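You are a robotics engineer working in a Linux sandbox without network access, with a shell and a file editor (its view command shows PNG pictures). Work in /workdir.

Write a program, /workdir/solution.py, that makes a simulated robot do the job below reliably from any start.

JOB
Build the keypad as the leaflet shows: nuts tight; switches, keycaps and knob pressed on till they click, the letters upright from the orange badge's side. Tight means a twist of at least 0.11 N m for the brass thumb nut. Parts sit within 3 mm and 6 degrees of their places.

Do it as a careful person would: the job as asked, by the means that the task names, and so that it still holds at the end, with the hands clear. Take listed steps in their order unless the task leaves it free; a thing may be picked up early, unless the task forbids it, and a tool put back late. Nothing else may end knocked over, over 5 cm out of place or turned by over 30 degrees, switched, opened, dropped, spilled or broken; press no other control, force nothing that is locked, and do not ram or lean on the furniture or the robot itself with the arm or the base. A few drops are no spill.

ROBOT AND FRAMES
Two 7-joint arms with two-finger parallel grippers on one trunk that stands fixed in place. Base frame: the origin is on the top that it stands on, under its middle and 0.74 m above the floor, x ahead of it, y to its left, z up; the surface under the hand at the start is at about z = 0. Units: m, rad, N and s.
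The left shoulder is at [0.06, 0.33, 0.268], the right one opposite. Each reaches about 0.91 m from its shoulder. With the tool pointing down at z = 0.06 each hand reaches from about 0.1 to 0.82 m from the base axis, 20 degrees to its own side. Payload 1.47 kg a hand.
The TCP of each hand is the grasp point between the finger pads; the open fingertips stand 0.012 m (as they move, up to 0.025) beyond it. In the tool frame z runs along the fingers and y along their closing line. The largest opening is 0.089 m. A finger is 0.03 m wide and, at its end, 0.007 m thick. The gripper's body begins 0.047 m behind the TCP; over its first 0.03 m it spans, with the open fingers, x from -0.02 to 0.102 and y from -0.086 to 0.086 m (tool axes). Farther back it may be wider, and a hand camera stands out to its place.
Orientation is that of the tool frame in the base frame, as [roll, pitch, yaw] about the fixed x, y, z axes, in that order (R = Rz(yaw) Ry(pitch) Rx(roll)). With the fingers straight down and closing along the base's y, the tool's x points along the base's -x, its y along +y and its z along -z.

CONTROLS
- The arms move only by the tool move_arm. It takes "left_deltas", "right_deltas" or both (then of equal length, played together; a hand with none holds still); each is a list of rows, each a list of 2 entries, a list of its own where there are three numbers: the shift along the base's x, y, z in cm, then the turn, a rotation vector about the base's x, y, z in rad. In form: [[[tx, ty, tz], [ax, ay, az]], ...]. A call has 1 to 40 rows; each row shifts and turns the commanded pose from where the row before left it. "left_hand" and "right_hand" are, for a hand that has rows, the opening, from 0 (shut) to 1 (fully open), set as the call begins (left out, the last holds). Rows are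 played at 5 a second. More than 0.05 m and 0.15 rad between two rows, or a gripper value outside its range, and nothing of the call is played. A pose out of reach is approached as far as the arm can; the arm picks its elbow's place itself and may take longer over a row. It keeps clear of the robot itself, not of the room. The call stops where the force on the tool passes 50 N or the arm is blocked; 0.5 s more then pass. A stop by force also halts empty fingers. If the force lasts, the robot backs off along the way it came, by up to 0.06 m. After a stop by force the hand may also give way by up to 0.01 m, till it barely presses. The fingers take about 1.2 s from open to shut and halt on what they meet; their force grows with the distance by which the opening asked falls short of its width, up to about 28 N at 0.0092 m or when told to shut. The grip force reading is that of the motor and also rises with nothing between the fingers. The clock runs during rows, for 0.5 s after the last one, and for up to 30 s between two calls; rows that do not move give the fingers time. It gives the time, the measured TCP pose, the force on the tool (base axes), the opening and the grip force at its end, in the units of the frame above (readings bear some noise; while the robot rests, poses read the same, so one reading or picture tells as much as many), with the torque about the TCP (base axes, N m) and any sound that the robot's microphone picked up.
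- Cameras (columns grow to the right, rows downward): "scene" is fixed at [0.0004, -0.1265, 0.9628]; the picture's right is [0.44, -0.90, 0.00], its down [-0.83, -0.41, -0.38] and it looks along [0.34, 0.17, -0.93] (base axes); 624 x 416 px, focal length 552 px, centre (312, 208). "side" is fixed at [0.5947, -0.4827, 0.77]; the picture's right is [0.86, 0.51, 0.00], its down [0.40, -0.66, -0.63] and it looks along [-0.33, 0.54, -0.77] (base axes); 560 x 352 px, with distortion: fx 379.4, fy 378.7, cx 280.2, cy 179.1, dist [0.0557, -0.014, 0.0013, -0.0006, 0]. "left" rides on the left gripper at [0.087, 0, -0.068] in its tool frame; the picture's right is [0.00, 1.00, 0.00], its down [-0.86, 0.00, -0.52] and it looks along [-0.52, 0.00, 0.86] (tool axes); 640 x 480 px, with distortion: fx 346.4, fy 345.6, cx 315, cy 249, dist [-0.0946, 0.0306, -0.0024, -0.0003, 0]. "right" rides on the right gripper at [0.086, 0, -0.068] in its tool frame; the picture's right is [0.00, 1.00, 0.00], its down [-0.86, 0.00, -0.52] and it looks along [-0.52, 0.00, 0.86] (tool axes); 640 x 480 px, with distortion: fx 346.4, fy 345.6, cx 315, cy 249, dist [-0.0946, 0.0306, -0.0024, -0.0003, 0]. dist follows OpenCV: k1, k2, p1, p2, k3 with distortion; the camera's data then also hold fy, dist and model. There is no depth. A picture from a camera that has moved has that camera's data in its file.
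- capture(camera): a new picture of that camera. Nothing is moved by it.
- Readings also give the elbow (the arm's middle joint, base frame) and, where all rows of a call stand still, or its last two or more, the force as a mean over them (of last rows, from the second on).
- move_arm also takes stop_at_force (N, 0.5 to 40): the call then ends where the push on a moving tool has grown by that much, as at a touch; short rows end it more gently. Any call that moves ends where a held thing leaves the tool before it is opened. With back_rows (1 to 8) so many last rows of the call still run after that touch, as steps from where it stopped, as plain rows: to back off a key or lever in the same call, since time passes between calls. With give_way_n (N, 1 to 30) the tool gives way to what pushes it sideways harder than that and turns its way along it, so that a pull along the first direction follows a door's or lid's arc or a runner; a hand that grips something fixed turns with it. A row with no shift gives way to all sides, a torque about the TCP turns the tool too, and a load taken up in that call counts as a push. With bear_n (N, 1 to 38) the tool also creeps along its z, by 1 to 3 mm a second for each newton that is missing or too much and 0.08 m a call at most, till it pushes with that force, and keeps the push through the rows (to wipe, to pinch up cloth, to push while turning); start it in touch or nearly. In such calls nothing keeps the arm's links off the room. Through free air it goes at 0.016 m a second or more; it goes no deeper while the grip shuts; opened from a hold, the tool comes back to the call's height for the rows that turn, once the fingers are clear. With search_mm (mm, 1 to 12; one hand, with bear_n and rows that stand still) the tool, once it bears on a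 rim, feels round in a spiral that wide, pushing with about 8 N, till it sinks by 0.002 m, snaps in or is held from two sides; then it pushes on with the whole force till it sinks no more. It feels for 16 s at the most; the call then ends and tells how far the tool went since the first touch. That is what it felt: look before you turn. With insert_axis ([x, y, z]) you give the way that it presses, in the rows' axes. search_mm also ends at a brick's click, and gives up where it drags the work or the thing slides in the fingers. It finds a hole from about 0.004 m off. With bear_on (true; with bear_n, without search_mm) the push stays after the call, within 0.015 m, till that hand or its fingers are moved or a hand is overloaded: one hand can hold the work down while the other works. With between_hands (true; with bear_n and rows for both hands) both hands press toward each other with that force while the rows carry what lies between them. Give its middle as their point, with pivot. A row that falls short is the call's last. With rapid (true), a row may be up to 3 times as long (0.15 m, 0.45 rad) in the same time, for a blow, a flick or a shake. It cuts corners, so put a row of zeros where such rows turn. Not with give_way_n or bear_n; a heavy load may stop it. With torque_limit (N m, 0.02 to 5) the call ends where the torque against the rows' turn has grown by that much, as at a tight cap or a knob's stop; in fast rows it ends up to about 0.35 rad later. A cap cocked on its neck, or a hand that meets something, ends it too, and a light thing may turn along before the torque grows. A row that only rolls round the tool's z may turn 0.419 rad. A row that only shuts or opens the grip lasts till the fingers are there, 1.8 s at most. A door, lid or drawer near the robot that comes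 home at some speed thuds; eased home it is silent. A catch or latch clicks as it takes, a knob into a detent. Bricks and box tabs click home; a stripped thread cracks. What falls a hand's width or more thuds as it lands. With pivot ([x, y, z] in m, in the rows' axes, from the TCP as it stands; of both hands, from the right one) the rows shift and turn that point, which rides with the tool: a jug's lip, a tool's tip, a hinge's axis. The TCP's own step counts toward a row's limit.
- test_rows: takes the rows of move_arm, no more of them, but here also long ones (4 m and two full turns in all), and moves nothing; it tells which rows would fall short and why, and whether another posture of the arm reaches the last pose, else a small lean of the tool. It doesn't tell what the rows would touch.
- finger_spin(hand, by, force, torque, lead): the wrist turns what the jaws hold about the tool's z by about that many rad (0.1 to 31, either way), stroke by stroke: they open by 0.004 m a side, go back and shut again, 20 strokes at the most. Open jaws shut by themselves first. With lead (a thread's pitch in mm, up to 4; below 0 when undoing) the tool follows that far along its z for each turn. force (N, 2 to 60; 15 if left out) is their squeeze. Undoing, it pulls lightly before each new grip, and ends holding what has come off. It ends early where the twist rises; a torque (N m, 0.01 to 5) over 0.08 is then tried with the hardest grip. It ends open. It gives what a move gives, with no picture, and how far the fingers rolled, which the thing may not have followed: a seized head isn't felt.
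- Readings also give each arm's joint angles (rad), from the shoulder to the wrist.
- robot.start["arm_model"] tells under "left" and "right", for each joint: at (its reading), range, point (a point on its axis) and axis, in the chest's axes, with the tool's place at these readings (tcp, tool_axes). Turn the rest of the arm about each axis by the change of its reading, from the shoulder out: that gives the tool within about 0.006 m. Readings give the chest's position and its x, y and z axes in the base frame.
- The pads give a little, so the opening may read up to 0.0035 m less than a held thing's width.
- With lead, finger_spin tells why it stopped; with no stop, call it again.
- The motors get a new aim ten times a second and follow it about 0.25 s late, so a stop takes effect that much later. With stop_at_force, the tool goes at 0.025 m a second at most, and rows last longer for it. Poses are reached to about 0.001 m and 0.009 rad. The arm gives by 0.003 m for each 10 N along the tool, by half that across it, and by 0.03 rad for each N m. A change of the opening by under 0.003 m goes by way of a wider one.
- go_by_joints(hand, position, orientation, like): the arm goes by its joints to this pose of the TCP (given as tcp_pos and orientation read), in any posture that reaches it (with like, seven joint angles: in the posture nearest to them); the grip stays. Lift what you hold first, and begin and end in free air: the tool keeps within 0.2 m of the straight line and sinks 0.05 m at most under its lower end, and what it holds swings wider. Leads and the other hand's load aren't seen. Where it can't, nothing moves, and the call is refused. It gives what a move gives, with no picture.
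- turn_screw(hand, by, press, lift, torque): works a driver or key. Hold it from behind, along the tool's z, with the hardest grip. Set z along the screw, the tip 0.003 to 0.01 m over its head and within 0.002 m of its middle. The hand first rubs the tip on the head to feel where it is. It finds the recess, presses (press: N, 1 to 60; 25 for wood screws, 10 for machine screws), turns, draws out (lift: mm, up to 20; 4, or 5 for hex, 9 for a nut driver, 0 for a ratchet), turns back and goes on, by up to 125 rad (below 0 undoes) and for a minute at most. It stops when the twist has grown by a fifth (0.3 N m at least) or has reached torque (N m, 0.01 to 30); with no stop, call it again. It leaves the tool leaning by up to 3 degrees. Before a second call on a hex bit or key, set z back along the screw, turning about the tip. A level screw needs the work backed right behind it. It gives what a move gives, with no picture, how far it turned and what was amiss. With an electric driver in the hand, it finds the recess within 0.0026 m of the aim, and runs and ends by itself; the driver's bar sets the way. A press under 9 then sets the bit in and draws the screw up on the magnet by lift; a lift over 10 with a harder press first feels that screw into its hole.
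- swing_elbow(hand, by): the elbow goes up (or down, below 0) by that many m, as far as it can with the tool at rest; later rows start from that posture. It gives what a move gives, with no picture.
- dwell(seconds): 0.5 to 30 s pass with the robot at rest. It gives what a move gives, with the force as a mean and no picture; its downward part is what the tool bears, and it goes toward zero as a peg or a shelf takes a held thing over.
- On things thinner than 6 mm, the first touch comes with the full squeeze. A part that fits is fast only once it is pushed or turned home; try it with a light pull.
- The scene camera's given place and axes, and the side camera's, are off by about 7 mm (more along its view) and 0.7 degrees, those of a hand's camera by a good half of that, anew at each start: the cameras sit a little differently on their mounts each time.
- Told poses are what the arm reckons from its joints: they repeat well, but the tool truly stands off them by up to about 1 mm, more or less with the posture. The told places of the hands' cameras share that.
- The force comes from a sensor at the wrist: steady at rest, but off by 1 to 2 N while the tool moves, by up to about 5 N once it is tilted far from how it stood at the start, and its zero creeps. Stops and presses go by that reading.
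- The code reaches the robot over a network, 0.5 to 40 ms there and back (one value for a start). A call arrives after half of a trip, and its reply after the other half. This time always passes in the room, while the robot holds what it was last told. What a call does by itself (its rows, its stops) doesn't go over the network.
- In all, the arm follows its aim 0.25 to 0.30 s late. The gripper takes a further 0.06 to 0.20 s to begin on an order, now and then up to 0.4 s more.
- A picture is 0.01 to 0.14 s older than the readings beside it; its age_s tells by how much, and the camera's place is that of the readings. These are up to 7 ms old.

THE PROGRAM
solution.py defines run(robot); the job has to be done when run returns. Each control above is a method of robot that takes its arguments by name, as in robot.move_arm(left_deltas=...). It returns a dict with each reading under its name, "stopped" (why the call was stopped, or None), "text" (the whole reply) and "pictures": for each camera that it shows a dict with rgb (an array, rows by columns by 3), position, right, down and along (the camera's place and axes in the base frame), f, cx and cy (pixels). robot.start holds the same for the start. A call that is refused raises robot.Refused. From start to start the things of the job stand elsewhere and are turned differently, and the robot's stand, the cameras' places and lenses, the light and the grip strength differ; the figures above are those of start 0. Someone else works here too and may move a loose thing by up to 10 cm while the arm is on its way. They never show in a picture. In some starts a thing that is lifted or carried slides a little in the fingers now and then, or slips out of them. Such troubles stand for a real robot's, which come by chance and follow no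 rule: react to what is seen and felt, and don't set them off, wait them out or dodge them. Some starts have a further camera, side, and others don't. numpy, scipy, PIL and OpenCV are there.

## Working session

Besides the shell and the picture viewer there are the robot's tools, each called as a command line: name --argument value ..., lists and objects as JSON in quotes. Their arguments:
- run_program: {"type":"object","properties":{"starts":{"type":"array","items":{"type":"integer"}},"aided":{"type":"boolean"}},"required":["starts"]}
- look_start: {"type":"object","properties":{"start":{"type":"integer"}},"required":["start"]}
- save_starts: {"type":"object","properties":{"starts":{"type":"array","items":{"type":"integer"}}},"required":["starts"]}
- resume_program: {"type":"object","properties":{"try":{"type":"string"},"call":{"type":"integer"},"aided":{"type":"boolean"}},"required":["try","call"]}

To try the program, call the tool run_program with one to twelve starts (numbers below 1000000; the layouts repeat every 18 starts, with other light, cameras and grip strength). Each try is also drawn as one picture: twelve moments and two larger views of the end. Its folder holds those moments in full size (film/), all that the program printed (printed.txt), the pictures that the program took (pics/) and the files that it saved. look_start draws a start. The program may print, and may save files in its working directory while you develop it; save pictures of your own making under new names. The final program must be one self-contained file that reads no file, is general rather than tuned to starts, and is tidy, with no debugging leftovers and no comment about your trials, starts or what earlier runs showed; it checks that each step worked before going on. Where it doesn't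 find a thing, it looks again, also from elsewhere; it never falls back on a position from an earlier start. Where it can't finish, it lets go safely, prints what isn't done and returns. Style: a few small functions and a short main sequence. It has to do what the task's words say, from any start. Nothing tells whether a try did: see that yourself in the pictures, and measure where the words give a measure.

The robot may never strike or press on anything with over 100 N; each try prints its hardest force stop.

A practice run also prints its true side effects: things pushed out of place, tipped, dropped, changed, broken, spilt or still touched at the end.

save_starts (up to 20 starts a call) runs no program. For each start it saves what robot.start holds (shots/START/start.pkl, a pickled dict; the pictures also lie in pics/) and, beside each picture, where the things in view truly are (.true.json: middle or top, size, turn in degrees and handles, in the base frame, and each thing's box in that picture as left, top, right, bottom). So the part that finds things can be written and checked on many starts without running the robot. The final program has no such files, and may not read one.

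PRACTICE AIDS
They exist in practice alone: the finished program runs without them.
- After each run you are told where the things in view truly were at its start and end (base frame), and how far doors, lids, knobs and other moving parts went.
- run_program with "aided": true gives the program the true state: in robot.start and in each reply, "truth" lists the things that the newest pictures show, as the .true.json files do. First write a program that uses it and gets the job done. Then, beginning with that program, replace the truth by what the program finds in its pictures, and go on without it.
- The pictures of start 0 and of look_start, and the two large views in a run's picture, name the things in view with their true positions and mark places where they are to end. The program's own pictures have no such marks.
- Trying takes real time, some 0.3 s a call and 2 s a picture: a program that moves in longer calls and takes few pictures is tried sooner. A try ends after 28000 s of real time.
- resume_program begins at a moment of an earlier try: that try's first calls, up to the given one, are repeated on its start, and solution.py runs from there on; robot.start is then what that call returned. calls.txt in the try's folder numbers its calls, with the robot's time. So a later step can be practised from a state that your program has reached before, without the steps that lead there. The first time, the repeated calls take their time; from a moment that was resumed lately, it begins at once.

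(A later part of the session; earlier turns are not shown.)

```bash
cd /workdir; cat dev/load.py dev/m0.py dev/m1.py dev/e4.py
```

```text
import sys, pickle, glob, time, json, os
for f in sorted(glob.glob('/workdir/dev/p[0-9]_*.py')): exec(compile(open(f).read(),f,'exec'))
np.set_printoptions(precision=3, suppress=True, linewidth=200)
def told_cam(p): return pose(p['position'],Rotation.from_matrix(np.array([p['right'],p['down'],p['along']]).T).as_matrix())
def told_tool(r,h): return pose(r[h+'_tcp_pos'],Rotation.from_euler('xyz',r[h+'_orientation']).as_matrix())
def overlay(v,items,box=None,k=3,step=1.5*MM):
    """items: (shape,T)"""
    uv=np.vstack([v.edge_points(s,T,step,[])[1] for s,T in items]+[np.zeros((0,2))])
    if box is None: box=(0,0,640,480)
    elif np.isscalar(box): c=(uv.max(0)+uv.min(0))/2 if len(uv) else np.array([320,240]); box=(c[0]-box,c[1]-box,c[0]+box,c[1]+box)
    x0,y0=int(box[0]),int(box[1]); w,h=int(round(box[2]-box[0])),int(round(box[3]-box[1]))
    im=cv2.warpAffine(v.rgb[:,:,::-1].astype(np.uint8),np.array([[k,0,-k*x0+(k-1)/2],[0,k,-k*y0+(k-1)/2]],float),(k*w,k*h),flags=cv2.INTER_CUBIC)
    for u in uv: cv2.circle(im,tuple(np.round((k*(u-[x0,y0])+(k-1)/2)*16).astype(int)),12,(255,0,255),-1,cv2.LINE_AA,4)
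    return im
def sheet(ims,cols,path='/workdir/tmp/a.png'):
    h=max(i.shape[0] for i in ims); w=max(i.shape[1] for i in ims)
    out=np.zeros((-(-len(ims)//cols)*h,cols*w,3),np.uint8)
    for n,i in enumerate(ims): out[n//cols*h:n//cols*h+i.shape[0],n%cols*w:n%cols*w+i.shape[1]]=i
    cv2.imwrite(path,out)
def text(im,s,y=12):
    im=np.ascontiguousarray(im); cv2.putText(im,s,(2,y),0,0.42,(0,0,0),3); cv2.putText(im,s,(2,y),0,0.42,(255,255,255),1); return im
import pickle, sys, time
np.set_printoptions(precision=3, suppress=True, linewidth=200)
DOWN = np.diag([-1., 1., -1.])
MOUNT = pose([0.0866, 0, -0.0677], np.array([[0,1,0],[-0.856,0,-0.517],[-0.517,0,0.856]]).T)
def hand_pose(at, yaw=0.0, pitch=0.0):
    return pose(at, yaw * Z) @ pose(turn=DOWN) @ pose(turn=pitch * Y)
class Chain:
    def __init__(self, start, side):
        model = start['arm_model'][side]
        self.at, self.range = np.array(model['at']), np.array(model['range'])
        self.points = np.array(model['point']) + start['chest position']
        self.axes = unit(np.array(model['axis']))
        self.tool = pose(np.array(model['tcp']) + start['chest position'], Rotation.from_matrix(np.array(model['tool_axes']).T).as_matrix())
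    def place(self, q):
        T, points, axes = np.eye(4), [], []
        for point, axis, angle in zip(self.points, self.axes, q - self.at):
            points.append(apply(T, point)); axes.append(T[:3, :3] @ axis)
            step = pose(turn=axis * angle); step[:3, 3] = point - step[:3, :3] @ point
            T = T @ step
        return T @ self.tool, np.array(points), np.array(axes)
    def solve(self, T, swivel):
        out = T[:3, 3] - 0.2 * T[:3, 2] - self.points[0]
        q = np.array([self.axes[0][2] * np.arctan2(out[1], out[0]), 0, swivel, 2.0, 0, 1.14, 0])
        now, _, axes = self.place(q)
        q[6] = np.arctan2(np.cross(now[:3, 0], T[:3, 0]) @ axes[6], now[:3, 0] @ T[:3, 0])
        for _ in range(40):
            now, points, axes = self.place(q)
            error = np.r_[T[:3, 3] - now[:3, 3], 0.3 * rotvec(T[:3, :3] @ now[:3, :3].T)]
            if np.linalg.norm(error) < 3e-4:
                q[[0, 4, 6]] = (q[[0, 4, 6]] + np.pi) % (2 * np.pi) - np.pi
                return q
            J = np.vstack([np.cross(axes, now[:3, 3] - points).T, 0.3 * axes.T]); J[:, 2] = 0
            step = J.T @ np.linalg.solve(J @ J.T + 1e-4 * np.eye(6), error)
            q = q + step / max(1, np.abs(step).max() / 0.5)
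STILL=[[0,0,0],[0,0,0]]
class Dev:
    def __init__(s, robot):
        s.r=robot; s.last=robot.start; s.log=[]; s.ch={h:Chain(robot.start,h) for h in ('left','right')}
        s.goal={h:s.now(h) for h in s.ch}
        sys.stdout=open('out.txt','w',buffering=1)
    def now(s,h): return pose(s.last[h+'_tcp_pos'],Rotation.from_euler('xyz',s.last[h+'_orientation']).as_matrix())
    def show(s,h,tag=''):
        r=s.last; n=s.now(h); g=s.goal[h]
        print(tag,h[0],n[:3,3]*1e3,'e',(n[:3,3]-g[:3,3])*1e3,(rotvec(n[:3,:3]@g[:3,:3].T)*1e3).round(0),'q',r[h+'_joint angles'],'F',r[h+'_force'],'T',r[h+'_ft_torque'],'w',r[h+'_width'],r[h+'_grasp_force'],'t',r['time_s'],r['stopped'] or '',[l for l in r['text'].split('\n') if not l.startswith(('left_','right_','chest','time','stopped','left joints','right joints'))])
    def travel(s,h,T,swivels=(0,0.4,-0.4,0.8,-0.8)):
        for sw in swivels:
            q=s.ch[h].solve(T,sw)
            if q is None or (q<s.ch[h].range[:,0]+0.1).any() or (q>s.ch[h].range[:,1]-0.1).any() or abs(s.ch[h].place(q)[1][3,1])>0.47: continue
            try:
                t=time.time()
                s.last=s.r.go_by_joints(hand=h,position=T[:3,3].tolist(),orientation=Rotation.from_matrix(T[:3,:3]).as_euler('xyz').tolist(),like=q.tolist())
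            except s.r.Refused as e:
                print('refused',e); continue
            s.goal[h]=T.copy(); s.show(h,f'travel {time.time()-t:.1f} {q.round(2)}'); return True
        print('no posture',h,T[:3,3]); return False
    def line(s,h,T,step=0.03,tail=0,**kw):
        g=s.goal[h]; d=T[:3,3]-g[:3,3]; w=rotvec(T[:3,:3]@g[:3,:3].T)
        n=int(max(1,np.ceil(np.linalg.norm(d)/step),np.ceil(np.linalg.norm(w)/0.14)))
        s.last=s.r.move_arm(**{h+'_deltas':[[(d*100/n).tolist(),(w/n).tolist()]]*n+[STILL]*tail},**kw)
        s.goal[h]=T.copy(); s.show(h,'line')
        if s.last['stopped']: s.goal[h]=s.now(h)
    def by(s,h,d,**kw): s.line(h,pose(np.array(d)*MM)@s.goal[h],**kw)
    def grip(s,h,w,**kw): s.line(h,s.goal[h],**{h+'_hand':float(np.clip(w/0.0889,0,1))},**kw)
    def cap(s,c,tag=''):
        r=s.r.capture(camera=c)
        s.log.append(dict(cam=c,tag=tag,pic=r['pictures'][c],truth=r.get('truth'),read={k:v for k,v in s.last.items() if k not in('pictures',)}))
        return s.log[-1]
    def aimpose(s,c,dist,yaw,elev):
        T=hand_pose([0,0,0],yaw,elev-0.543); C=T@MOUNT
        return pose(np.array(c)-dist*C[:3,2]-C[:3,3])@T
    def save(s): pickle.dump(s.log,open('log.pkl','wb'))
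class Dv(Dev):
    def calibrate(s,h):
        shots=[]
        for w in (0.0889,0.05,0.022):
            s.grip(h,w); l=s.cap(h,'finger'); shots.append((l['pic'],s.last[h+'_width']))
        p=l['pic']; told=pose(p['position'],Rotation.from_matrix(np.array([p['right'],p['down'],p['along']]).T).as_matrix())
        m,r,n=fit_mount(shots,MOUNT0); print('mount',h,(inv(MOUNT0)@m)[:3,3]*1e3,r,n)
        if not hasattr(s,'mount'): s.mount={}
        s.mount[h]=m
    def look(s,h,tag=''):
        l=s.cap(h,tag); l['mount']=s.mount[h]
        return View(l['pic'],s.now(h),s.mount[h],s.last[h+'_width'])
    def truth(s,name,near=None):
        T=[t for t in (s.last.get('truth') or s.r.start['truth']) if name in t['name']] or [t for t in s.r.start['truth'] if name in t['name']]
        t=T[0] if near is None else min(T,key=lambda t:np.hypot(t['centre'][0]-near[0],t['centre'][1]-near[1]))
        print('truth',t['name'],t['centre'],t['yaw'],t['tilt'],t['foot_top_z'])
        return pose([*t['centre'][:2],t['foot_top_z'][0]],np.radians(t['yaw'])*Z)
    def precise(s,h,T,tol=0.3e-3,tries=4):
        aim=T.copy()
        for k in range(tries):
            s.line(h,aim)
            e=T[:3,3]-s.now(h)[:3,3]; w=rotvec(T[:3,:3]@s.now(h)[:3,:3].T)
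            if np.hypot(*e[:2])<tol and abs(w[2])<0.003: break
            if k<tries-1: s.line(h,pose([0,0,0.004])@aim)
    def snap(s,name,v,items):
        im=v.rgb[:,:,::-1].astype(np.uint8); im=cv2.resize(im,None,fx=2,fy=2,interpolation=cv2.INTER_CUBIC)
        for sh,T in items:
            for u in v.edge_points(sh,T,1.5*MM,[])[1]: cv2.circle(im,tuple(np.round((2*u+0.5)*16).astype(int)),12,(255,0,255),-1,cv2.LINE_AA,4)
        cv2.imwrite(f'v{len(s.log):03d}_{name}.jpg',im)
MOUNT0=pose([0.0866,0,-0.0677],Rotation.from_matrix(MOUNT[:3,:3]).as_matrix())
def ps(T): return f'{T[:3,3]*1e3} {np.degrees(Rotation.from_matrix(T[:3,:3]).as_euler("xyz")).round(2)}'
def grasp_pose(T,flip,width,tipz,dx=0):
    """tool over part T, closing along the part's y; fingertips at tipz in the part's frame"""
    return T@pose([dx,0,tipz+tip_reach(width)],flip*np.pi*Z)@pose(turn=DOWN)
def upright(T):
    return pose(T[:3,3],np.arctan2(T[1,0],T[0,0])*Z)
FLAT=[3*MM,3*MM,0.7*MM,0.004,0.004,0.05]
def lay(b,h,name,key,level,tipz,squeeze):
    sh=SHAPES[key]
    T=b.truth(name); B=b.truth('base')
    for flip in (0,1):
        G=grasp_pose(T,flip,0.042,tipz)
        if G[0,0]<0.5 and b.travel(h,pose([0,0,0.09])@G): break
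    b.grip(h,0.06)
    v=b.look(h,key); T,q=fit_edges([v],sh,T,FLAT,(8,5,3,2,2),2*MM); print(key,ps(T),q); b.snap(key,v,[(sh,T)])
    G=grasp_pose(upright(T),flip,0.042,tipz)
    b.grip(h,0.052)
    b.line(h,pose([0,0,0.008])@G); b.line(h,G,step=0.004,stop_at_force=4)
    b.grip(h,0.042-squeeze); b.by(h,[0,0,0]); H=inv(b.now(h))@T
    b.by(h,[0,0,60])
    v=b.look(h,'held'); T,q=fit_edges([v],sh,v.tool@H,[2*MM,2*MM,1*MM,0.03,0.02,0.02],(6,4,3,2,2),2*MM); H=inv(v.tool)@T; print('held',ps(H),q); b.snap('held',v,[(sh,T)])
    P=B@pose([0,0,level])@inv(H)
    b.travel(h,pose([-0.06,0,0.07])@P)
    v=b.look(h,'over'); T,q=fit_edges([v],sh,v.tool@H,[2*MM,2*MM,1*MM,0.03,0.02,0.02],(4,3,2,2),2*MM); H=inv(v.tool)@T; print('held',ps(H),q)
    st=stack(level)
    B,q=fit_edges([v],st,B,FLAT,(6,4,3,2,2),2*MM,[(T,sh)]); print('base',ps(B),q); b.snap('over',v,[(sh,T),(st,B)])
    B=upright(B)
    P=B@pose([0,0,0.029])@inv(H)
    b.line(h,pose([0,0,0.02])@P); b.precise(h,P)
    v=b.look(h,'near'); b.snap('near',v,[(sh,v.tool@H),(st,B)])
    end=B@pose([0,0,max(level,0.0115-tipz)+0.0005])@inv(H)
    b.line(h,end,step=0.002,stop_at_force=5)
    v=b.look(h,'down'); b.snap('down',v,[(sh,v.tool@H),(st,B)])
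    b.grip(h,0.056); b.by(h,[0,0,80]); v=b.look(h,'done'); b.truth(name); b.snap('done',v,[(sh,B@pose([0,0,level]))])
def stack(level):
    s=list(SHAPES['base'])
    for k,z in (('foam',0.011),('circuit board',0.014),('plate',0.0156)):
        if z<level-1e-4: s+=[Solid(o.paint,o.corners+[0,0,z]) for o in SHAPES[k]]
    return s
def run(robot):
    b=Dv(robot)
    b.travel('left',hand_pose([0.27,0.25,0.15],0.0)); b.calibrate('left'); b.travel('left',hand_pose([0.22,0.5,0.25],0.0))
    b.travel('right',hand_pose([0.25,-0.1,0.15],0.0)); b.calibrate('right')
    pickle.dump(b.mount,open('mount.pkl','wb'))
    flat=b.truth('circuit')[2,3]<0.012
    lay(b,'right','foam','foam',0.011,-0.003,0.003)
    lay(b,'right','circuit','circuit board',0.014,0.0003 if flat else -0.002,0.006)
    b.travel('right',hand_pose([0.3,-0.35,0.2],0.0))
    lay(b,'left','plate','plate',0.0156,-0.001,0.006)
    b.save()
```

```bash
cd /workdir; cat runs/006_start4/out.txt | cut -c1-330; ls runs/006_start4; cat runs/006_start4/calls.txt | tail -30 | cut -c1-200
```

```text
travel 2.0 [ 0.36 -0.86  0.    2.95 -0.    1.05 -2.78] l [269.5 250.4 150. ] e [-0.5  0.4  0. ] [-2. -5.  1.] q [0.372, -0.866, -0.009, 2.953, -0.009, 1.051, -2.772] F [0.1, 0.0, -0.2] T [0.0, 0.02, 0.01] w 0.0888 0.1 t 1.8  []
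line l [269.5 250.3 149.9] e [-0.5  0.3 -0.1] [-2. -3. -2.] q [0.374, -0.864, -0.01, 2.951, -0.009, 1.051, -2.772] F [-0.2, 0.1, 0.0] T [-0.02, -0.03, 0.0] w 0.0888 0.1 t 2.5  []
line l [269.5 250.3 149.8] e [-0.5  0.3 -0.2] [-2. -3. -2.] q [0.374, -0.864, -0.01, 2.951, -0.009, 1.051, -2.772] F [0.0, -0.1, 0.0] T [0.02, -0.01, 0.0] w 0.0502 0.1 t 3.9  []
line l [269.5 250.3 149.8] e [-0.5  0.3 -0.2] [-2. -3. -2.] q [0.374, -0.864, -0.01, 2.951, -0.009, 1.051, -2.772] F [0.0, 0.1, -0.2] T [-0.01, 0.01, 0.0] w 0.0221 0.0 t 5.1  []
mount left [-0.529 -0.947  2.97 ] 0.2858376823834333 530
travel 7.0 [-0.82 -0.89  0.    2.67 -0.    1.36  2.33] l [220.3 499.5 250.1] e [ 0.3 -0.5  0.1] [ 5.  2. -2.] q [-0.838, -0.888, 0.021, 2.672, 0.012, 1.356, 2.314] F [-0.1, -0.3, -0.1] T [0.06, -0.01, 0.0] w 0.0221 0.0 t 11.9  []
travel 2.5 [ 0.88 -0.5   0.    2.74  0.    0.89 -2.26] r [ 249.4 -100.   150. ] e [-0.6  0.   0. ] [-4.  0. -2.] q [0.888, -0.494, -0.005, 2.742, -0.005, 0.899, -2.251] F [0.5, -0.1, 0.3] T [0.01, 0.07, 0.0] w 0.0888 0.1 t 13.6  []
line r [249.6 -99.9 150.3] e [-0.4  0.1  0.3] [-2.  2. -2.] q [0.89, -0.496, -0.007, 2.742, -0.005, 0.899, -2.253] F [0.5, 0.0, 0.4] T [-0.01, 0.06, -0.01] w 0.0888 0.0 t 14.3  []
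line r [249.6 -99.9 150.2] e [-0.4  0.1  0.2] [-2.  2. -2.] q [0.89, -0.496, -0.007, 2.742, -0.005, 0.897, -2.253] F [0.6, 0.1, 0.2] T [-0.01, 0.1, -0.01] w 0.0502 0.1 t 15.8  []
line r [249.6 -99.9 150.2] e [-0.4  0.1  0.2] [-2.  2. -2.] q [0.89, -0.496, -0.007, 2.742, -0.005, 0.897, -2.253] F [0.8, 0.0, 0.3] T [0.0, 0.11, 0.0] w 0.0221 0.1 t 17.1  []
mount right [ 3.846 -0.07  -7.573] 0.2681471747507335 508
truth keypad circuit board [0.413, -0.15, 0.027] -90.0 0 [0.017, 0.037]
truth foam strip [0.413, 0.07, 0.019] -90.0 0 [0.017, 0.02]
truth keypad base [0.315, 0.0, 0.022] -90.0 0 [0.008, 0.035]
travel 2.7 [ 0.85  0.32  0.    1.93  0.    0.89 -0.72] r [413.   69.9 126.3] e [ 0.    -0.1   -0.717] [-2.  2.  0.] q [0.845, 0.325, 0.003, 1.929, -0.002, 0.89, -0.721] F [0.3, -0.4, -0.2] T [0.06, 0.05, 0.0] w 0.0221 0.1 t 19.9  []
line r [413.   69.9 127.3] e [ 0.    -0.1    0.283] [ 0. -1.  0.] q [0.843, 0.323, 0.003, 1.929, -0.002, 0.892, -0.723] F [0.3, -0.1, 0.0] T [0.02, 0.03, 0.0] w 0.0601 0.0 t 21.3  []
foam [412.809  70.015  16.593] [ -0.     0.   -89.99] 0.9523035
line r [413.   69.9 127.3] e [ 0.    -0.1    0.283] [ 0. -1.  0.] q [0.843, 0.323, 0.003, 1.929, -0.002, 0.892, -0.723] F [0.3, 0.0, -0.1] T [0.0, 0.05, -0.01] w 0.0521 0.2 t 22.3  []
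line r [413.1  69.9  44.3] e [ 0.291 -0.115 -0.31 ] [-0.  2.  0.] q [0.834, 0.469, 0.014, 1.979, -0.009, 0.693, -0.716] F [0.6, 0.1, 0.2] T [-0.01, 0.08, 0.0] w 0.0521 0.0 t 23.5  []
line r [413.1  69.6  36.9] e [ 0.291 -0.415  0.29 ] [ 0. -1.  0.] q [0.833, 0.485, 0.016, 1.983, -0.01, 0.675, -0.716] F [0.5, 0.0, 0.1] T [0.0, 0.07, 0.0] w 0.0521 0.1 t 24.5  []
line r [413.1  69.6  36.8] e [ 0.291 -0.415  0.19 ] [-0.  2.  0.] q [0.833, 0.485, 0.014, 1.983, -0.01, 0.675, -0.716] F [0.7, -0.1, 0.1] T [0.0, 0.11, -0.01] w 0.0419 6.7 t 25.6  []
line r [413.1  69.6  36.8] e [ 0.291 -0.415  0.19 ] [ 0. -1.  0.] q [0.833, 0.485, 0.014, 1.983, -0.01, 0.675, -0.716] F [0.4, 0.2, 0.2] T [-0.03, 0.06, 0.01] w 0.0419 7.0 t 26.4  []
line r [412.2  69.9  96.3] e [-0.609 -0.115 -0.31 ] [ 0. -1.  0.] q [0.826, 0.37, 0.024, 1.96, -0.012, 0.813, -0.714] F [0.4, -0.1, -0.3] T [0.01, 0.06, 0.0] w 0.0419 6.6 t 27.4  []
held [ 0.292  0.038 19.857] [-178.99    0.02 -179.92] 0.99824023
travel 2.2 [ 1.03 -0.09  0.    2.52  0.02  0.72 -0.56] r [255.4  -0.3 108.6] e [ 0.088 -0.002 -0.255] [-1. -5. -1.] q [0.906, -0.089, 0.126, 2.517, 0.033, 0.721, -0.564] F [0.6, -0.1, 0.2] T [0.02, 0.09, 0.0] w 0.0419 6.9 t 28.9  []
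held [ 0.241  0.094 19.58 ] [-178.9    -0.19 -179.86] 0.94470227
base [314.797  -0.447   7.798] [ -0.01   0.01 -89.92] 0.8485495
line r [315.1  -1.2  75.7] e [ 0.022 -0.577 -0.677] [-2.  0. -3.] q [0.836, 0.094, 0.07, 2.417, 0.009, 0.648, -0.674] F [0.0, -0.1, -0.4] T [0.01, -0.01, -0.01] w 0.0419 7.1 t 30.2  []
line r [315.2  -0.5  56.6] e [0.122 0.123 0.223] [-1. -2. -2.] q [0.949, 0.143, -0.04, 2.428, 0.031, 0.586, -0.689] F [0.7, -0.4, 0.4] T [0.07, 0.1, -0.01] w 0.0419 6.8 t 30.9  []
line r [315.2  -0.9  43.9] e [ 0.122 -0.277  1.523] [-1. -2. -4.] q [0.946, 0.176, -0.037, 2.433, 0.033, 0.546, -0.691] F [0.0, -0.4, 0.8] T [0.04, 0.0, -0.01] w 0.0419 7.3 t 33.4 stopped in row 8 (right hand): the force on the tool changed by as much as was asked; the commanded pose now lies on the row's line, as far along as t
line r [315.2  -0.9  43.8] e [ 0.   0.  -0.1] [ 0. -0.  2.] q [0.946, 0.176, -0.037, 2.433, 0.033, 0.546, -0.691] F [0.2, 0.0, 0.0] T [0.0, 0.03, -0.01] w 0.0564 0.0 t 34.6  []
line r [315.2  -1.3 123.8] e [ 0.  -0.4 -0.1] [ 0. -2.  0.] q [0.934, -0.016, -0.028, 2.382, 0.014, 0.789, -0.675] F [0.3, -0.2, -0.2] T [0.02, 0.03, -0.01] w 0.0564 0.0 t 35.8  []
truth foam strip [0.315, 0.0, 0.022] -90.0 0 [0.02, 0.023]
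truth keypad circuit board [0.413, -0.15, 0.027] -90.0 0 [0.017, 0.037]
truth keypad base [0.315, 0.0, 0.022] -90.0 0 [0.008, 0.035]
travel 1.9 [ 0.47 -0.09  0.    2.46  0.    0.78 -1.1 ] r [ 413.3 -149.3  127.7] e [ 0.3    0.7   -0.317] [ 0. -0.  3.] q [0.508, -0.093, -0.035, 2.457, -0.003, 0.777, -1.1] F [0.5, -0.3, 0.0] T [0.03, 0.05, -0.01] w 0.0564 0.1 t 37.9  []
line r [ 412.5 -150.   127.8] e [-0.5    0.    -0.217] [ 0. -0.  3.] q [0.506, -0.094, -0.035, 2.459, -0.003, 0.777, -1.1] F [0.5, -0.5, 0.2] T [0.07, 0.07, -0.01] w 0.0604 0.0 t 39.4  []
circuit board [ 412.378 -149.909   16.724] [ -0.01   0.03 -90.06] 0.9754005
line r [ 412.5 -150.   127.8] e [-0.5    0.    -0.217] [ 0. -0.  3.] q [0.506, -0.094, -0.035, 2.459, -0.003, 0.777, -1.1] F [0.4, -0.4, -0.1] T [0.04, 0.06, -0.01] w 0.0525 0.0 t 40.4  []
line r [ 412.4 -150.    46. ] e [ 0.022 -0.091  0.259] [-0.  2.  3.] q [0.501, 0.112, -0.028, 2.519, 0.009, 0.515, -1.108] F [0.3, -0.1, 0.2] T [0.01, 0.05, 0.0] w 0.0525 0.0 t 41.6  []
line r [ 412.2 -150.3   37.9] e [-0.178 -0.391  0.159] [-0.  2.  4.] q [0.499, 0.134, -0.026, 2.522, 0.01, 0.487, -1.11] F [0.6, -0.2, 0.0] T [0.02, 0.09, -0.01] w 0.0525 0.1 t 42.6  []
line r [ 412.1 -150.4   37.9] e [-0.278 -0.491  0.159] [1. 2. 4.] q [0.499, 0.134, -0.026, 2.522, 0.01, 0.487, -1.11] F [0.6, -0.2, 0.1] T [0.02, 0.08, 0.0] w 0.0419 16.2 t 44.3  []
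line r [ 412.1 -150.4   37.9] e [-0.278 -0.491  0.159] [1. 2. 4.] q [0.499, 0.134, -0.026, 2.522, 0.01, 0.487, -1.11] F [0.2, -0.2, 0.2] T [0.04, 0.03, -0.01] w 0.0419 16.3 t 45.0  []
line r [ 411.6 -150.6   97.9] e [-0.778 -0.691  0.159] [-0.  2.  4.] q [0.494, -0.031, -0.023, 2.492, 0.002, 0.681, -1.103] F [0.7, -0.3, -0.5] T [0.04, 0.1, -0.01] w 0.0419 16.4 t 46.0  []
held [ 0.238 -0.035 21.034] [ 179.36    0.12 -179.9 ] 0.9524309
travel 2.9 [ 1.04 -0.11  0.    2.53 -0.01  0.71 -0.52] r [255.1  -0.5 113. ] e [ 0.301 -0.217 -0.033] [-0.  1. -2.] q [1.0, -0.108, 0.04, 2.527, -0.007, 0.716, -0.525] F [0.3, -0.3, -0.4] T [0.04, 0.04, 0.0] w 0.0419 16.0 t 48.2  []
held [ 0.239 -0.03  21.041] [ 179.36    0.1  -179.9 ] 0.9510162
base [314.681  -0.602   8.402] [  0.05   0.04 -90.07] 0.80855435
line r [313.9   0.1  78.5] e [-0.577  0.979  0.058] [0. 1. 1.] q [0.932, 0.075, -0.014, 2.438, -0.012, 0.621, -0.644] F [0.4, 0.1, -0.3] T [-0.03, 0.05, 0.0] w 0.0419 15.7 t 50.3  []
line r [313.9  -0.1  59.4] e [-0.577  0.779  0.958] [ 0.  1. -0.] q [0.929, 0.124, -0.01, 2.447, -0.012, 0.562, -0.644] F [0.2, 0.2, 0.0] T [-0.04, 0.01, -0.01] w 0.0419 16.3 t 51.1  []
line r [313.5  -0.5  63.2] e [-0.977  0.379  0.758] [ 0.  1. -0.] q [0.927, 0.113, -0.01, 2.449, -0.012, 0.572, -0.644] F [0.4, -0.2, -0.2] T [0.02, 0.05, -0.02] w 0.0419 16.4 t 51.9  []
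line r [313.7  -0.5  59. ] e [-0.777  0.379  0.558] [ 0.  1. -0.] q [0.927, 0.126, -0.009, 2.449, -0.012, 0.56, -0.642] F [0.5, -0.2, -0.2] T [0.02, 0.07, -0.01] w 0.0419 16.0 t 52.6  []
line r [313.7  -0.3  63.2] e [-0.777  0.579  0.758] [ 0.  1. -0.] q [0.927, 0.113, -0.009, 2.447, -0.012, 0.572, -0.642] F [0.4, -0.2, -0.5] T [0.02, 0.04, -0.01] w 0.0419 16.6 t 53.4  []
line r [313.9  -0.2  58.4] e [-0.577  0.679 -0.042] [ 0.  1. -0.] q [0.925, 0.127, -0.009, 2.449, -0.012, 0.56, -0.642] F [0.5, -0.5, -0.5] T [0.07, 0.06, 0.0] w 0.0419 16.3 t 54.1  []
line r [313.8  -0.3  62.4] e [-0.677  0.579 -0.042] [ 0.  1. -0.] q [0.925, 0.115, -0.007, 2.447, -0.012, 0.571, -0.642] F [0.9, -0.1, -0.5] T [0.01, 0.12, -0.01] w 0.0419 16.2 t 54.9  []
line r [314.   -0.2  59.1] e [-0.477  0.679  0.658] [ 0.  1. -0.] q [0.925, 0.126, -0.007, 2.447, -0.014, 0.562, -0.642] F [0.5, -0.1, -0.3] T [0.01, 0.08, -0.01] w 0.0419 15.9 t 55.7  []
line r [314.3  -0.4  45.2] e [-0.177  0.479  1.258] [-2. -0. -0.] q [0.923, 0.162, -0.005, 2.452, -0.016, 0.518, -0.641] F [0.8, -0.2, 1.5] T [-0.04, 0.08, -0.02] w 0.0419 16.4 t 57.9  []
line r [313.9  -0.3  44.1] e [-0.577  0.579  0.158] [-2. -0. -0.] q [0.923, 0.166, -0.005, 2.452, -0.016, 0.515, -0.641] F [0.7, 0.1, 0.1] T [-0.02, 0.1, -0.01] w 0.0561 0.2 t 59.1  []
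line r [313.9  -0.7 124.6] e [-0.577  0.179  0.658] [ 0. -0. -0.] q [0.911, -0.03, 0.007, 2.402, -0.012, 0.763, -0.644] F [0.4, -0.2, 0.0] T [0.02, 0.05, -0.02] w 0.0561 0.2 t 60.4  []
truth keypad circuit board [0.315, 0.0, 0.033] -90.0 0 [0.023, 0.043]
travel 4.5 [-0.54 -0.9   0.4   2.78  0.33  1.24  2.74] r [ 299.7 -349.7  200.2] e [-0.3  0.3  0.2] [-1. -0.  2.] q [-0.546, -0.904, 0.401, 2.779, 0.33, 1.244, 2.74] F [0.4, -0.2, 0.1] T [0.03, 0.05, -0.01] w 0.0561 0.1 t 65.0  []
truth switch plate [0.335, 0.238, 0.02] 0.0 0 [0.017, 0.022]
truth keypad base [0.315, 0.0, 0.022] -90.0 0 [0.008, 0.035]
travel 7.0 [ 0.32 -0.48  0.    2.8  -0.    0.82 -2.82] l [334.9 238.5 129.1] e [-0.1    0.5    0.083] [ 2. -0. -2.] q [0.326, -0.483, -0.003, 2.803, -0.005, 0.824, -2.817] F [0.0, 0.2, 0.1] T [-0.01, 0.0, 0.01] w 0.0221 0.0 t 71.5  []
line l [335.  238.2 129.2] e [0.    0.2   0.183] [ 2. -0. -2.] q [0.326, -0.483, -0.003, 2.801, -0.005, 0.824, -2.815] F [0.0, 0.2, 0.3] T [-0.02, 0.0, 0.01] w 0.0601 0.1 t 72.8  []
plate [334.123 238.435  17.078] [0.   0.01 0.03] 0.99788135
line l [335.  238.3 129.2] e [0.    0.3   0.183] [ 2. -0. -2.] q [0.326, -0.483, -0.003, 2.801, -0.005, 0.824, -2.815] F [0.1, 0.3, 0.1] T [-0.03, 0.02, 0.0] w 0.0521 0.0 t 74.1  []
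line l [334.  238.8  47.7] e [-0.123  0.365  0.604] [ 2.  2. -0.] q [0.335, -0.209, -0.016, 2.885, -0.01, 0.469, -2.812] F [-0.3, -0.1, 0.1] T [0.02, -0.05, 0.01] w 0.0521 0.1 t 75.2  []
line l [334.7 238.   39.2] e [ 0.577 -0.435  0.104] [ 2. -0. -2.] q [0.337, -0.173, -0.014, 2.887, -0.01, 0.428, -2.812] F [-0.3, 0.3, 0.2] T [-0.04, -0.06, 0.01] w 0.0521 0.0 t 76.2  []
line l [334.5 238.2  39. ] e [ 0.377 -0.235 -0.096] [ 2. -0. -2.] q [0.337, -0.173, -0.014, 2.889, -0.012, 0.428, -2.81] F [-0.3, -0.1, 0.2] T [0.01, -0.05, 0.01] w 0.0419 16.7 t 78.1  []
line l [334.5 238.2  38.9] e [ 0.377 -0.235 -0.196] [ 2. -0. -2.] q [0.337, -0.173, -0.014, 2.889, -0.012, 0.428, -2.81] F [-0.1, 0.2, 0.1] T [-0.02, -0.02, 0.0] w 0.0419 16.6 t 78.9  []
line l [333.6 238.5  99.3] e [-0.523  0.065  0.204] [ 2.  2. -0.] q [0.34, -0.405, -0.019, 2.847, -0.014, 0.702, -2.808] F [-0.1, 0.5, -1.0] T [-0.08, -0.02, 0.0] w 0.0419 16.8 t 80.0  []
held [ 0.375 -0.036 21.881] [179.38   0.03 179.88] 0.9539642
travel 16.7 [ 1.04 -0.11  0.    2.52 -0.01  0.73  2.62] l [254.9  -0.1 116.2] e [0.1   0.286 0.72 ] [-1. -2. -2.] q [0.904, -0.113, 0.138, 2.522, 0.009, 0.726, 2.602] F [-0.1, 0.3, -0.4] T [-0.04, -0.01, 0.0] w 0.0419 16.6 t 87.0  []
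held [ 0.414 -0.039 21.863] [179.8   -0.01 179.91] 0.95575124
base [314.381   1.145   9.196] [  0.11   0.04 -89.89] 0.9497716
line l [314.2   1.1  79.5] e [-0.145  0.364 -0.56 ] [-3. -0. -2.] q [0.833, 0.072, 0.08, 2.436, -0.01, 0.627, 2.491] F [-0.4, 0.5, -1.1] T [-0.06, -0.07, 0.01] w 0.0419 16.4 t 88.3  []
line l [314.4   0.7  60.2] e [ 0.055 -0.036  0.14 ] [-4. -0. -4.] q [0.833, 0.122, 0.08, 2.445, -0.021, 0.567, 2.496] F [-0.4, 0.1, -0.7] T [-0.01, -0.06, 0.0] w 0.0419 17.3 t 89.0  []
line l [314.1   0.8  64.1] e [-0.245  0.064  0.04 ] [-4. -0. -4.] q [0.833, 0.112, 0.08, 2.445, -0.019, 0.579, 2.496] F [-0.2, 0.1, -1.1] T [-0.01, -0.04, 0.0] w 0.0419 16.6 t 89.8  []
line l [314.2   0.4  59.9] e [-0.145 -0.336 -0.16 ] [-4. -0. -4.] q [0.833, 0.124, 0.08, 2.445, -0.021, 0.567, 2.498] F [-0.2, 0.4, -0.6] T [-0.05, -0.03, 0.0] w 0.0419 16.6 t 90.6  []
line l [314.    0.6  64.2] e [-0.345 -0.136  0.14 ] [-4. -0. -4.] q [0.831, 0.112, 0.082, 2.445, -0.019, 0.579, 2.496] F [-0.2, 0.5, -0.9] T [-0.07, -0.04, 0.01] w 0.0419 16.7 t 91.3  []
line l [314.3   0.4  59.8] e [-0.045 -0.336 -0.26 ] [-4. -2. -4.] q [0.831, 0.124, 0.08, 2.445, -0.021, 0.565, 2.498] F [0.1, 0.1, -0.6] T [-0.02, 0.01, 0.01] w 0.0419 16.2 t 92.1  []
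line l [314.    0.9  64.2] e [-0.345  0.164  0.14 ] [-4. -0. -4.] q [0.831, 0.112, 0.082, 2.445, -0.019, 0.579, 2.496] F [-0.2, 0.1, -1.0] T [0.0, -0.03, 0.0] w 0.0419 16.8 t 92.9  []
line l [314.5   0.6  60.3] e [ 0.155 -0.136  0.24 ] [-4. -2. -4.] q [0.831, 0.122, 0.082, 2.447, -0.021, 0.567, 2.496] F [-0.2, 0.0, -0.6] T [0.0, -0.02, 0.0] w 0.0419 16.9 t 93.6  []
line l [314.5   1.2  47.5] e [0.155 0.464 0.34 ] [-4. -0. -4.] q [0.934, 0.155, -0.021, 2.45, 0.003, 0.529, 2.477] F [0.0, 0.1, -0.7] T [-0.01, 0.0, 0.0] w 0.0419 16.4 t 95.7  []
line l [314.6   1.2  47.6] e [0.255 0.464 0.44 ] [-4. -0. -4.] q [0.934, 0.155, -0.021, 2.45, 0.003, 0.529, 2.477] F [0.0, 0.1, 0.2] T [-0.02, 0.0, 0.01] w 0.0554 0.0 t 96.9  []
line l [313.8   1.2 127.5] e [-0.545  0.464  0.34 ] [-5. -2. -4.] q [0.927, -0.037, -0.012, 2.398, -0.002, 0.773, 2.484] F [0.0, 0.2, -0.1] T [-0.02, -0.01, 0.0] w 0.0554 0.0 t 98.0  []
truth switch plate [0.315, 0.0, 0.027] -90.0 0 [0.024, 0.029]
calls.txt
film
film.png
log.pkl
mount.pkl
out.txt
pics
printed.txt
solution.py
v007_foam.jpg
v008_held.jpg
v009_over.jpg
v010_near.jpg
v011_down.jpg
v012_done.jpg
v013_circuit board.jpg
v014_held.jpg
v015_over.jpg
v016_near.jpg
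v017_down.jpg
v018_done.jpg
v019_plate.jpg
v020_held.jpg
v021_over.jpg
v022_near.jpg
v023_down.jpg
v024_done.jpg
59 59.1 s move_arm
60 60.4 s move_arm
61 60.4 s capture
62 65.0 s go_by_joints
63 71.5 s go_by_joints
64 72.8 s move_arm
65 72.8 s capture
66 74.1 s move_arm
67 75.2 s move_arm
68 76.2 s move_arm
69 78.1 s move_arm
70 78.9 s move_arm
71 80.0 s move_arm
72 80.1 s capture
73 87.0 s go_by_joints
74 87.0 s capture
75 88.3 s move_arm
76 89.0 s move_arm
77 89.8 s move_arm
78 90.6 s move_arm
79 91.3 s move_arm
80 92.1 s move_arm
81 92.9 s move_arm
82 93.6 s move_arm
83 93.7 s capture
84 95.7 s move_arm
85 95.7 s capture
86 96.9 s move_arm
87 98.0 s move_arm
88 98.1 s capture
```

View /workdir/start0/pics/000_scene.png

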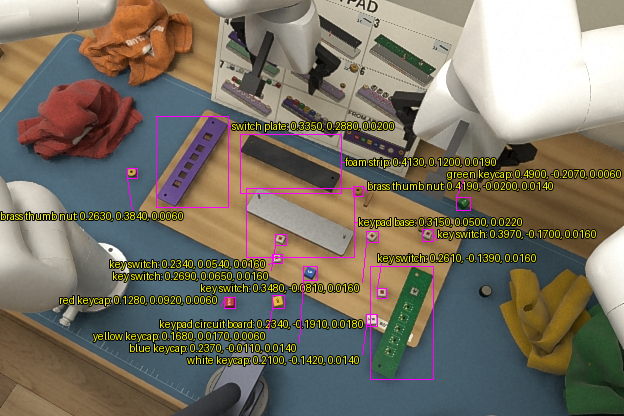

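```bash
cd /workdir; cat tmp/truth.py; python3 tmp/truth.py | awk '/^4 |^start 4|^== 4/{p=1} p{print; n++} n>19{exit}'; python3 - <<'E'
import json
print(json.dumps(json.load(open('/workdir/shots/4/pics/000_scene.true.json'))[:3],indent=0)[:1500]) if __import__('os').path.exists('/workdir/shots/4/pics/000_scene.true.json') else print(__import__('os').listdir('/workdir/shots/4'))
E
```

```text
import json,glob,sys
def truth(s):
    out={}
    for f in sorted(glob.glob(f'shots/{s}/pics/*.true.json')):
        for t in json.load(open(f))['things']:
            out[(t['name'],tuple(t['centre']))]=t
    return list(out.values())
if __name__=='__main__':
  for s in range(18):
    T=truth(s)
    print('==',s,len(T))
    line=[]
    for t in T:
        n=t['name'].replace('keypad ','').replace('brass thumb ','').replace(' keycap','').replace('key ','')
        c=t['centre']
        line.append(f"{n}({c[0]*1000:.0f},{c[1]*1000:.0f},{c[2]*1000:.0f};{t['yaw']:.0f}"+(f";TILT{t['tilt']} {t['size']}" if t['tilt'] else '')+')')
    print(' '.join(line))
== 4 16
base(315,0,22;-90) foam strip(413,70,19;-90) circuit board(413,-150,27;-90) switch plate(335,238,20;0) nut(220,297,6;-108) nut(127,-110,6;77) switch(319,191,16;-125) switch(184,-157,8;-104) switch(176,126,8;19) switch(129,-192,8;20) switch(148,-233,8;-63) red(260,-317,6;102) green(130,-149,6;-35) yellow(278,-209,14;51) blue(429,-334,6;-99) white(295,-254,14;165)
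== 5 16
base(100,-155,18;113;TILT4 [0.2, 0.052, 0.027]) foam strip(363,-30,19;-90) circuit board(291,-338,18;3) switch plate(285,138,20;0) nut(88,-24,6;95) nut(262,-15,14;-74) switch(142,52,12;137;TILT42 [0.016, 0.016, 0.016]) switch(281,190,8;69) switch(302,-194,16;-106) switch(102,58,8;39) switch(266,-52,16;-59) red(149,-451,6;23) green(243,-90,14;43) yellow(282,-371,14;-19) blue(221,1,14;159) white(269,-141,14;-149)
== 6 16
base(315,-50,22;-90) foam strip(413,20,19;-90) circuit board(281,-336,17;-40;TILT5 [0.196, 0.042, 0.02]) switch plate(335,188,20;0) nut(195,242,6;-123) nut(172,-54,6;-144) switch(271,74,16;144) switch(138,30,8;-9) switch(77,93,8;-139) switch(213,-191,16;98) switch(189,-103,8;19) red(291,-216,14;-25) green(366,-119,14;-173) yellow(376,-166,14;-104) blue(123,-34,6;-104) white(232,-112,14;-171)
== 7 16
base(330,-57,22;-104) foam strip(413,20,19;-90) circuit board(413,-200,27;-90) switch plate(335,188,20;0) nut(137,-76,6;63) nut(154,138,6;-125) switch(167,-3,8;-83) switch(312,83,16;24) switch(179,164,7;-82;TILT127 [0.016, 0.016, 0.016]) switch(320,306,8;84) switch(127,-30,8;35) red(269,-314,14;-164) green(237,-136,14;16) yellow(202,-232,14;-10) blue(319,-351,6;-102) white(340,-254,14;130)
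== 8 16
base(265,0,22;-90) foam strip(363,70,19;-90) circuit board(363,-150,27;-90) switch plate(285,238,20;0) nut(319,-18,14;-88) nut(183,-69,14;7) switch(139,-38,9;49;TILT12 [0.016, 0.016, 0.016]) switch(51,-161,8;-47) switch(106,1,8;-48) switch(190,-134,16;132) switch(135,164,7;92;TILT99 [0.016, 0.016, 0.016]) red(202,75,14;16) green(161,-244,14;-163) yellow(74,-200,6;134) blue(305,-141,14;30) white(109,52,6;126)
== 9 16
base(341,135,22;-97) foam strip(413,120,19;-90) circuit board(413,-100,27;-90) switch plate(335,288,20;0) nut(201,94,14;172) nut(234,-61,14;-126) switch(281,355,7;-36;TILT99 [0.016, 0.016, 0.016]) switch(278,224,16;-133) switch(331,-205,16;107) switch(88,96,8;79) switch(248,-186,16;-88) red(210,-104,14;54) green(157,245,6;-11) yellow(499,-217,6;-80) blue(346,-113,14;170) white(312,-258,6;67)
== 10 16
base(271,-24,21;12;TILT1 [0.2, 0.052, 0.027]) foam strip(413,-30,19;-90) circuit board(234,-373,18;-145) switch plate(335,138,20;0) nut(176,161,6;-74) nut(67,81,6;-78) switch(360,191,9;63;TILT10 [0.016, 0.016, 0.016]) switch(213,-218,16;174) switch(409,275,8;40) switch(178,86,7;172;TILT99 [0.016, 0.016, 0.016]) switch(90,-21,8;-172) red(217,-437,6;111) green(463,-437,6;38) yellow(336,-151,14;-120) blue(365,-277,14;-175) white(140,-10,6;-158)
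== 11 16
base(296,-101,22;88) foam strip(413,20,19;-90) circuit board(380,-248,23;-92;TILT14 [0.196, 0.042, 0.02]) switch plate(335,188,20;0) nut(363,-81,14;-14) nut(101,-21,6;79) switch(231,-160,16;37) switch(223,0,16;92) switch(179,45,7;-1;TILT99 [0.016, 0.016, 0.016]) switch(212,-255,16;162) switch(154,-11,8;124) red(340,-344,6;-126) green(166,-132,6;19) yellow(233,-292,14;137) blue(290,-320,14;137) white(125,-142,6;-28)
== 12 16
base(265,0,22;-90) foam strip(363,70,19;-90) circuit board(317,-300,15;-166;TILT7 [0.196, 0.042, 0.02]) switch plate(285,238,20;0) nut(72,9,6;180) nut(387,-83,14;-103) switch(113,-29,8;142) switch(203,11,16;-61) switch(99,214,8;0) switch(126,-163,7;-81;TILT127 [0.016, 0.016, 0.016]) switch(311,-193,16;37) red(212,-191,14;-7) green(118,54,6;-70) yellow(292,-136,14;128) blue(70,-257,6;-113) white(119,102,6;-98)
== 13 16
base(143,33,14;-86) foam strip(413,70,19;-90) circuit board(412,-267,20;-89;TILT6 [0.196, 0.042, 0.02]) switch plate(335,238,20;0) nut(293,102,14;-138) nut(277,334,6;134) switch(222,-26,16;-127) switch(350,-117,16;129) switch(224,26,16;-101) switch(300,191,16;17) switch(138,-106,8;104) red(363,41,14;63) green(363,122,14;128) yellow(483,-239,6;77) blue(250,-309,6;-28) white(341,-46,14;75)Traceback (most recent call last):
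  File "<stdin>", line 2, in <module>
KeyError: slice(None, 3, None)
```

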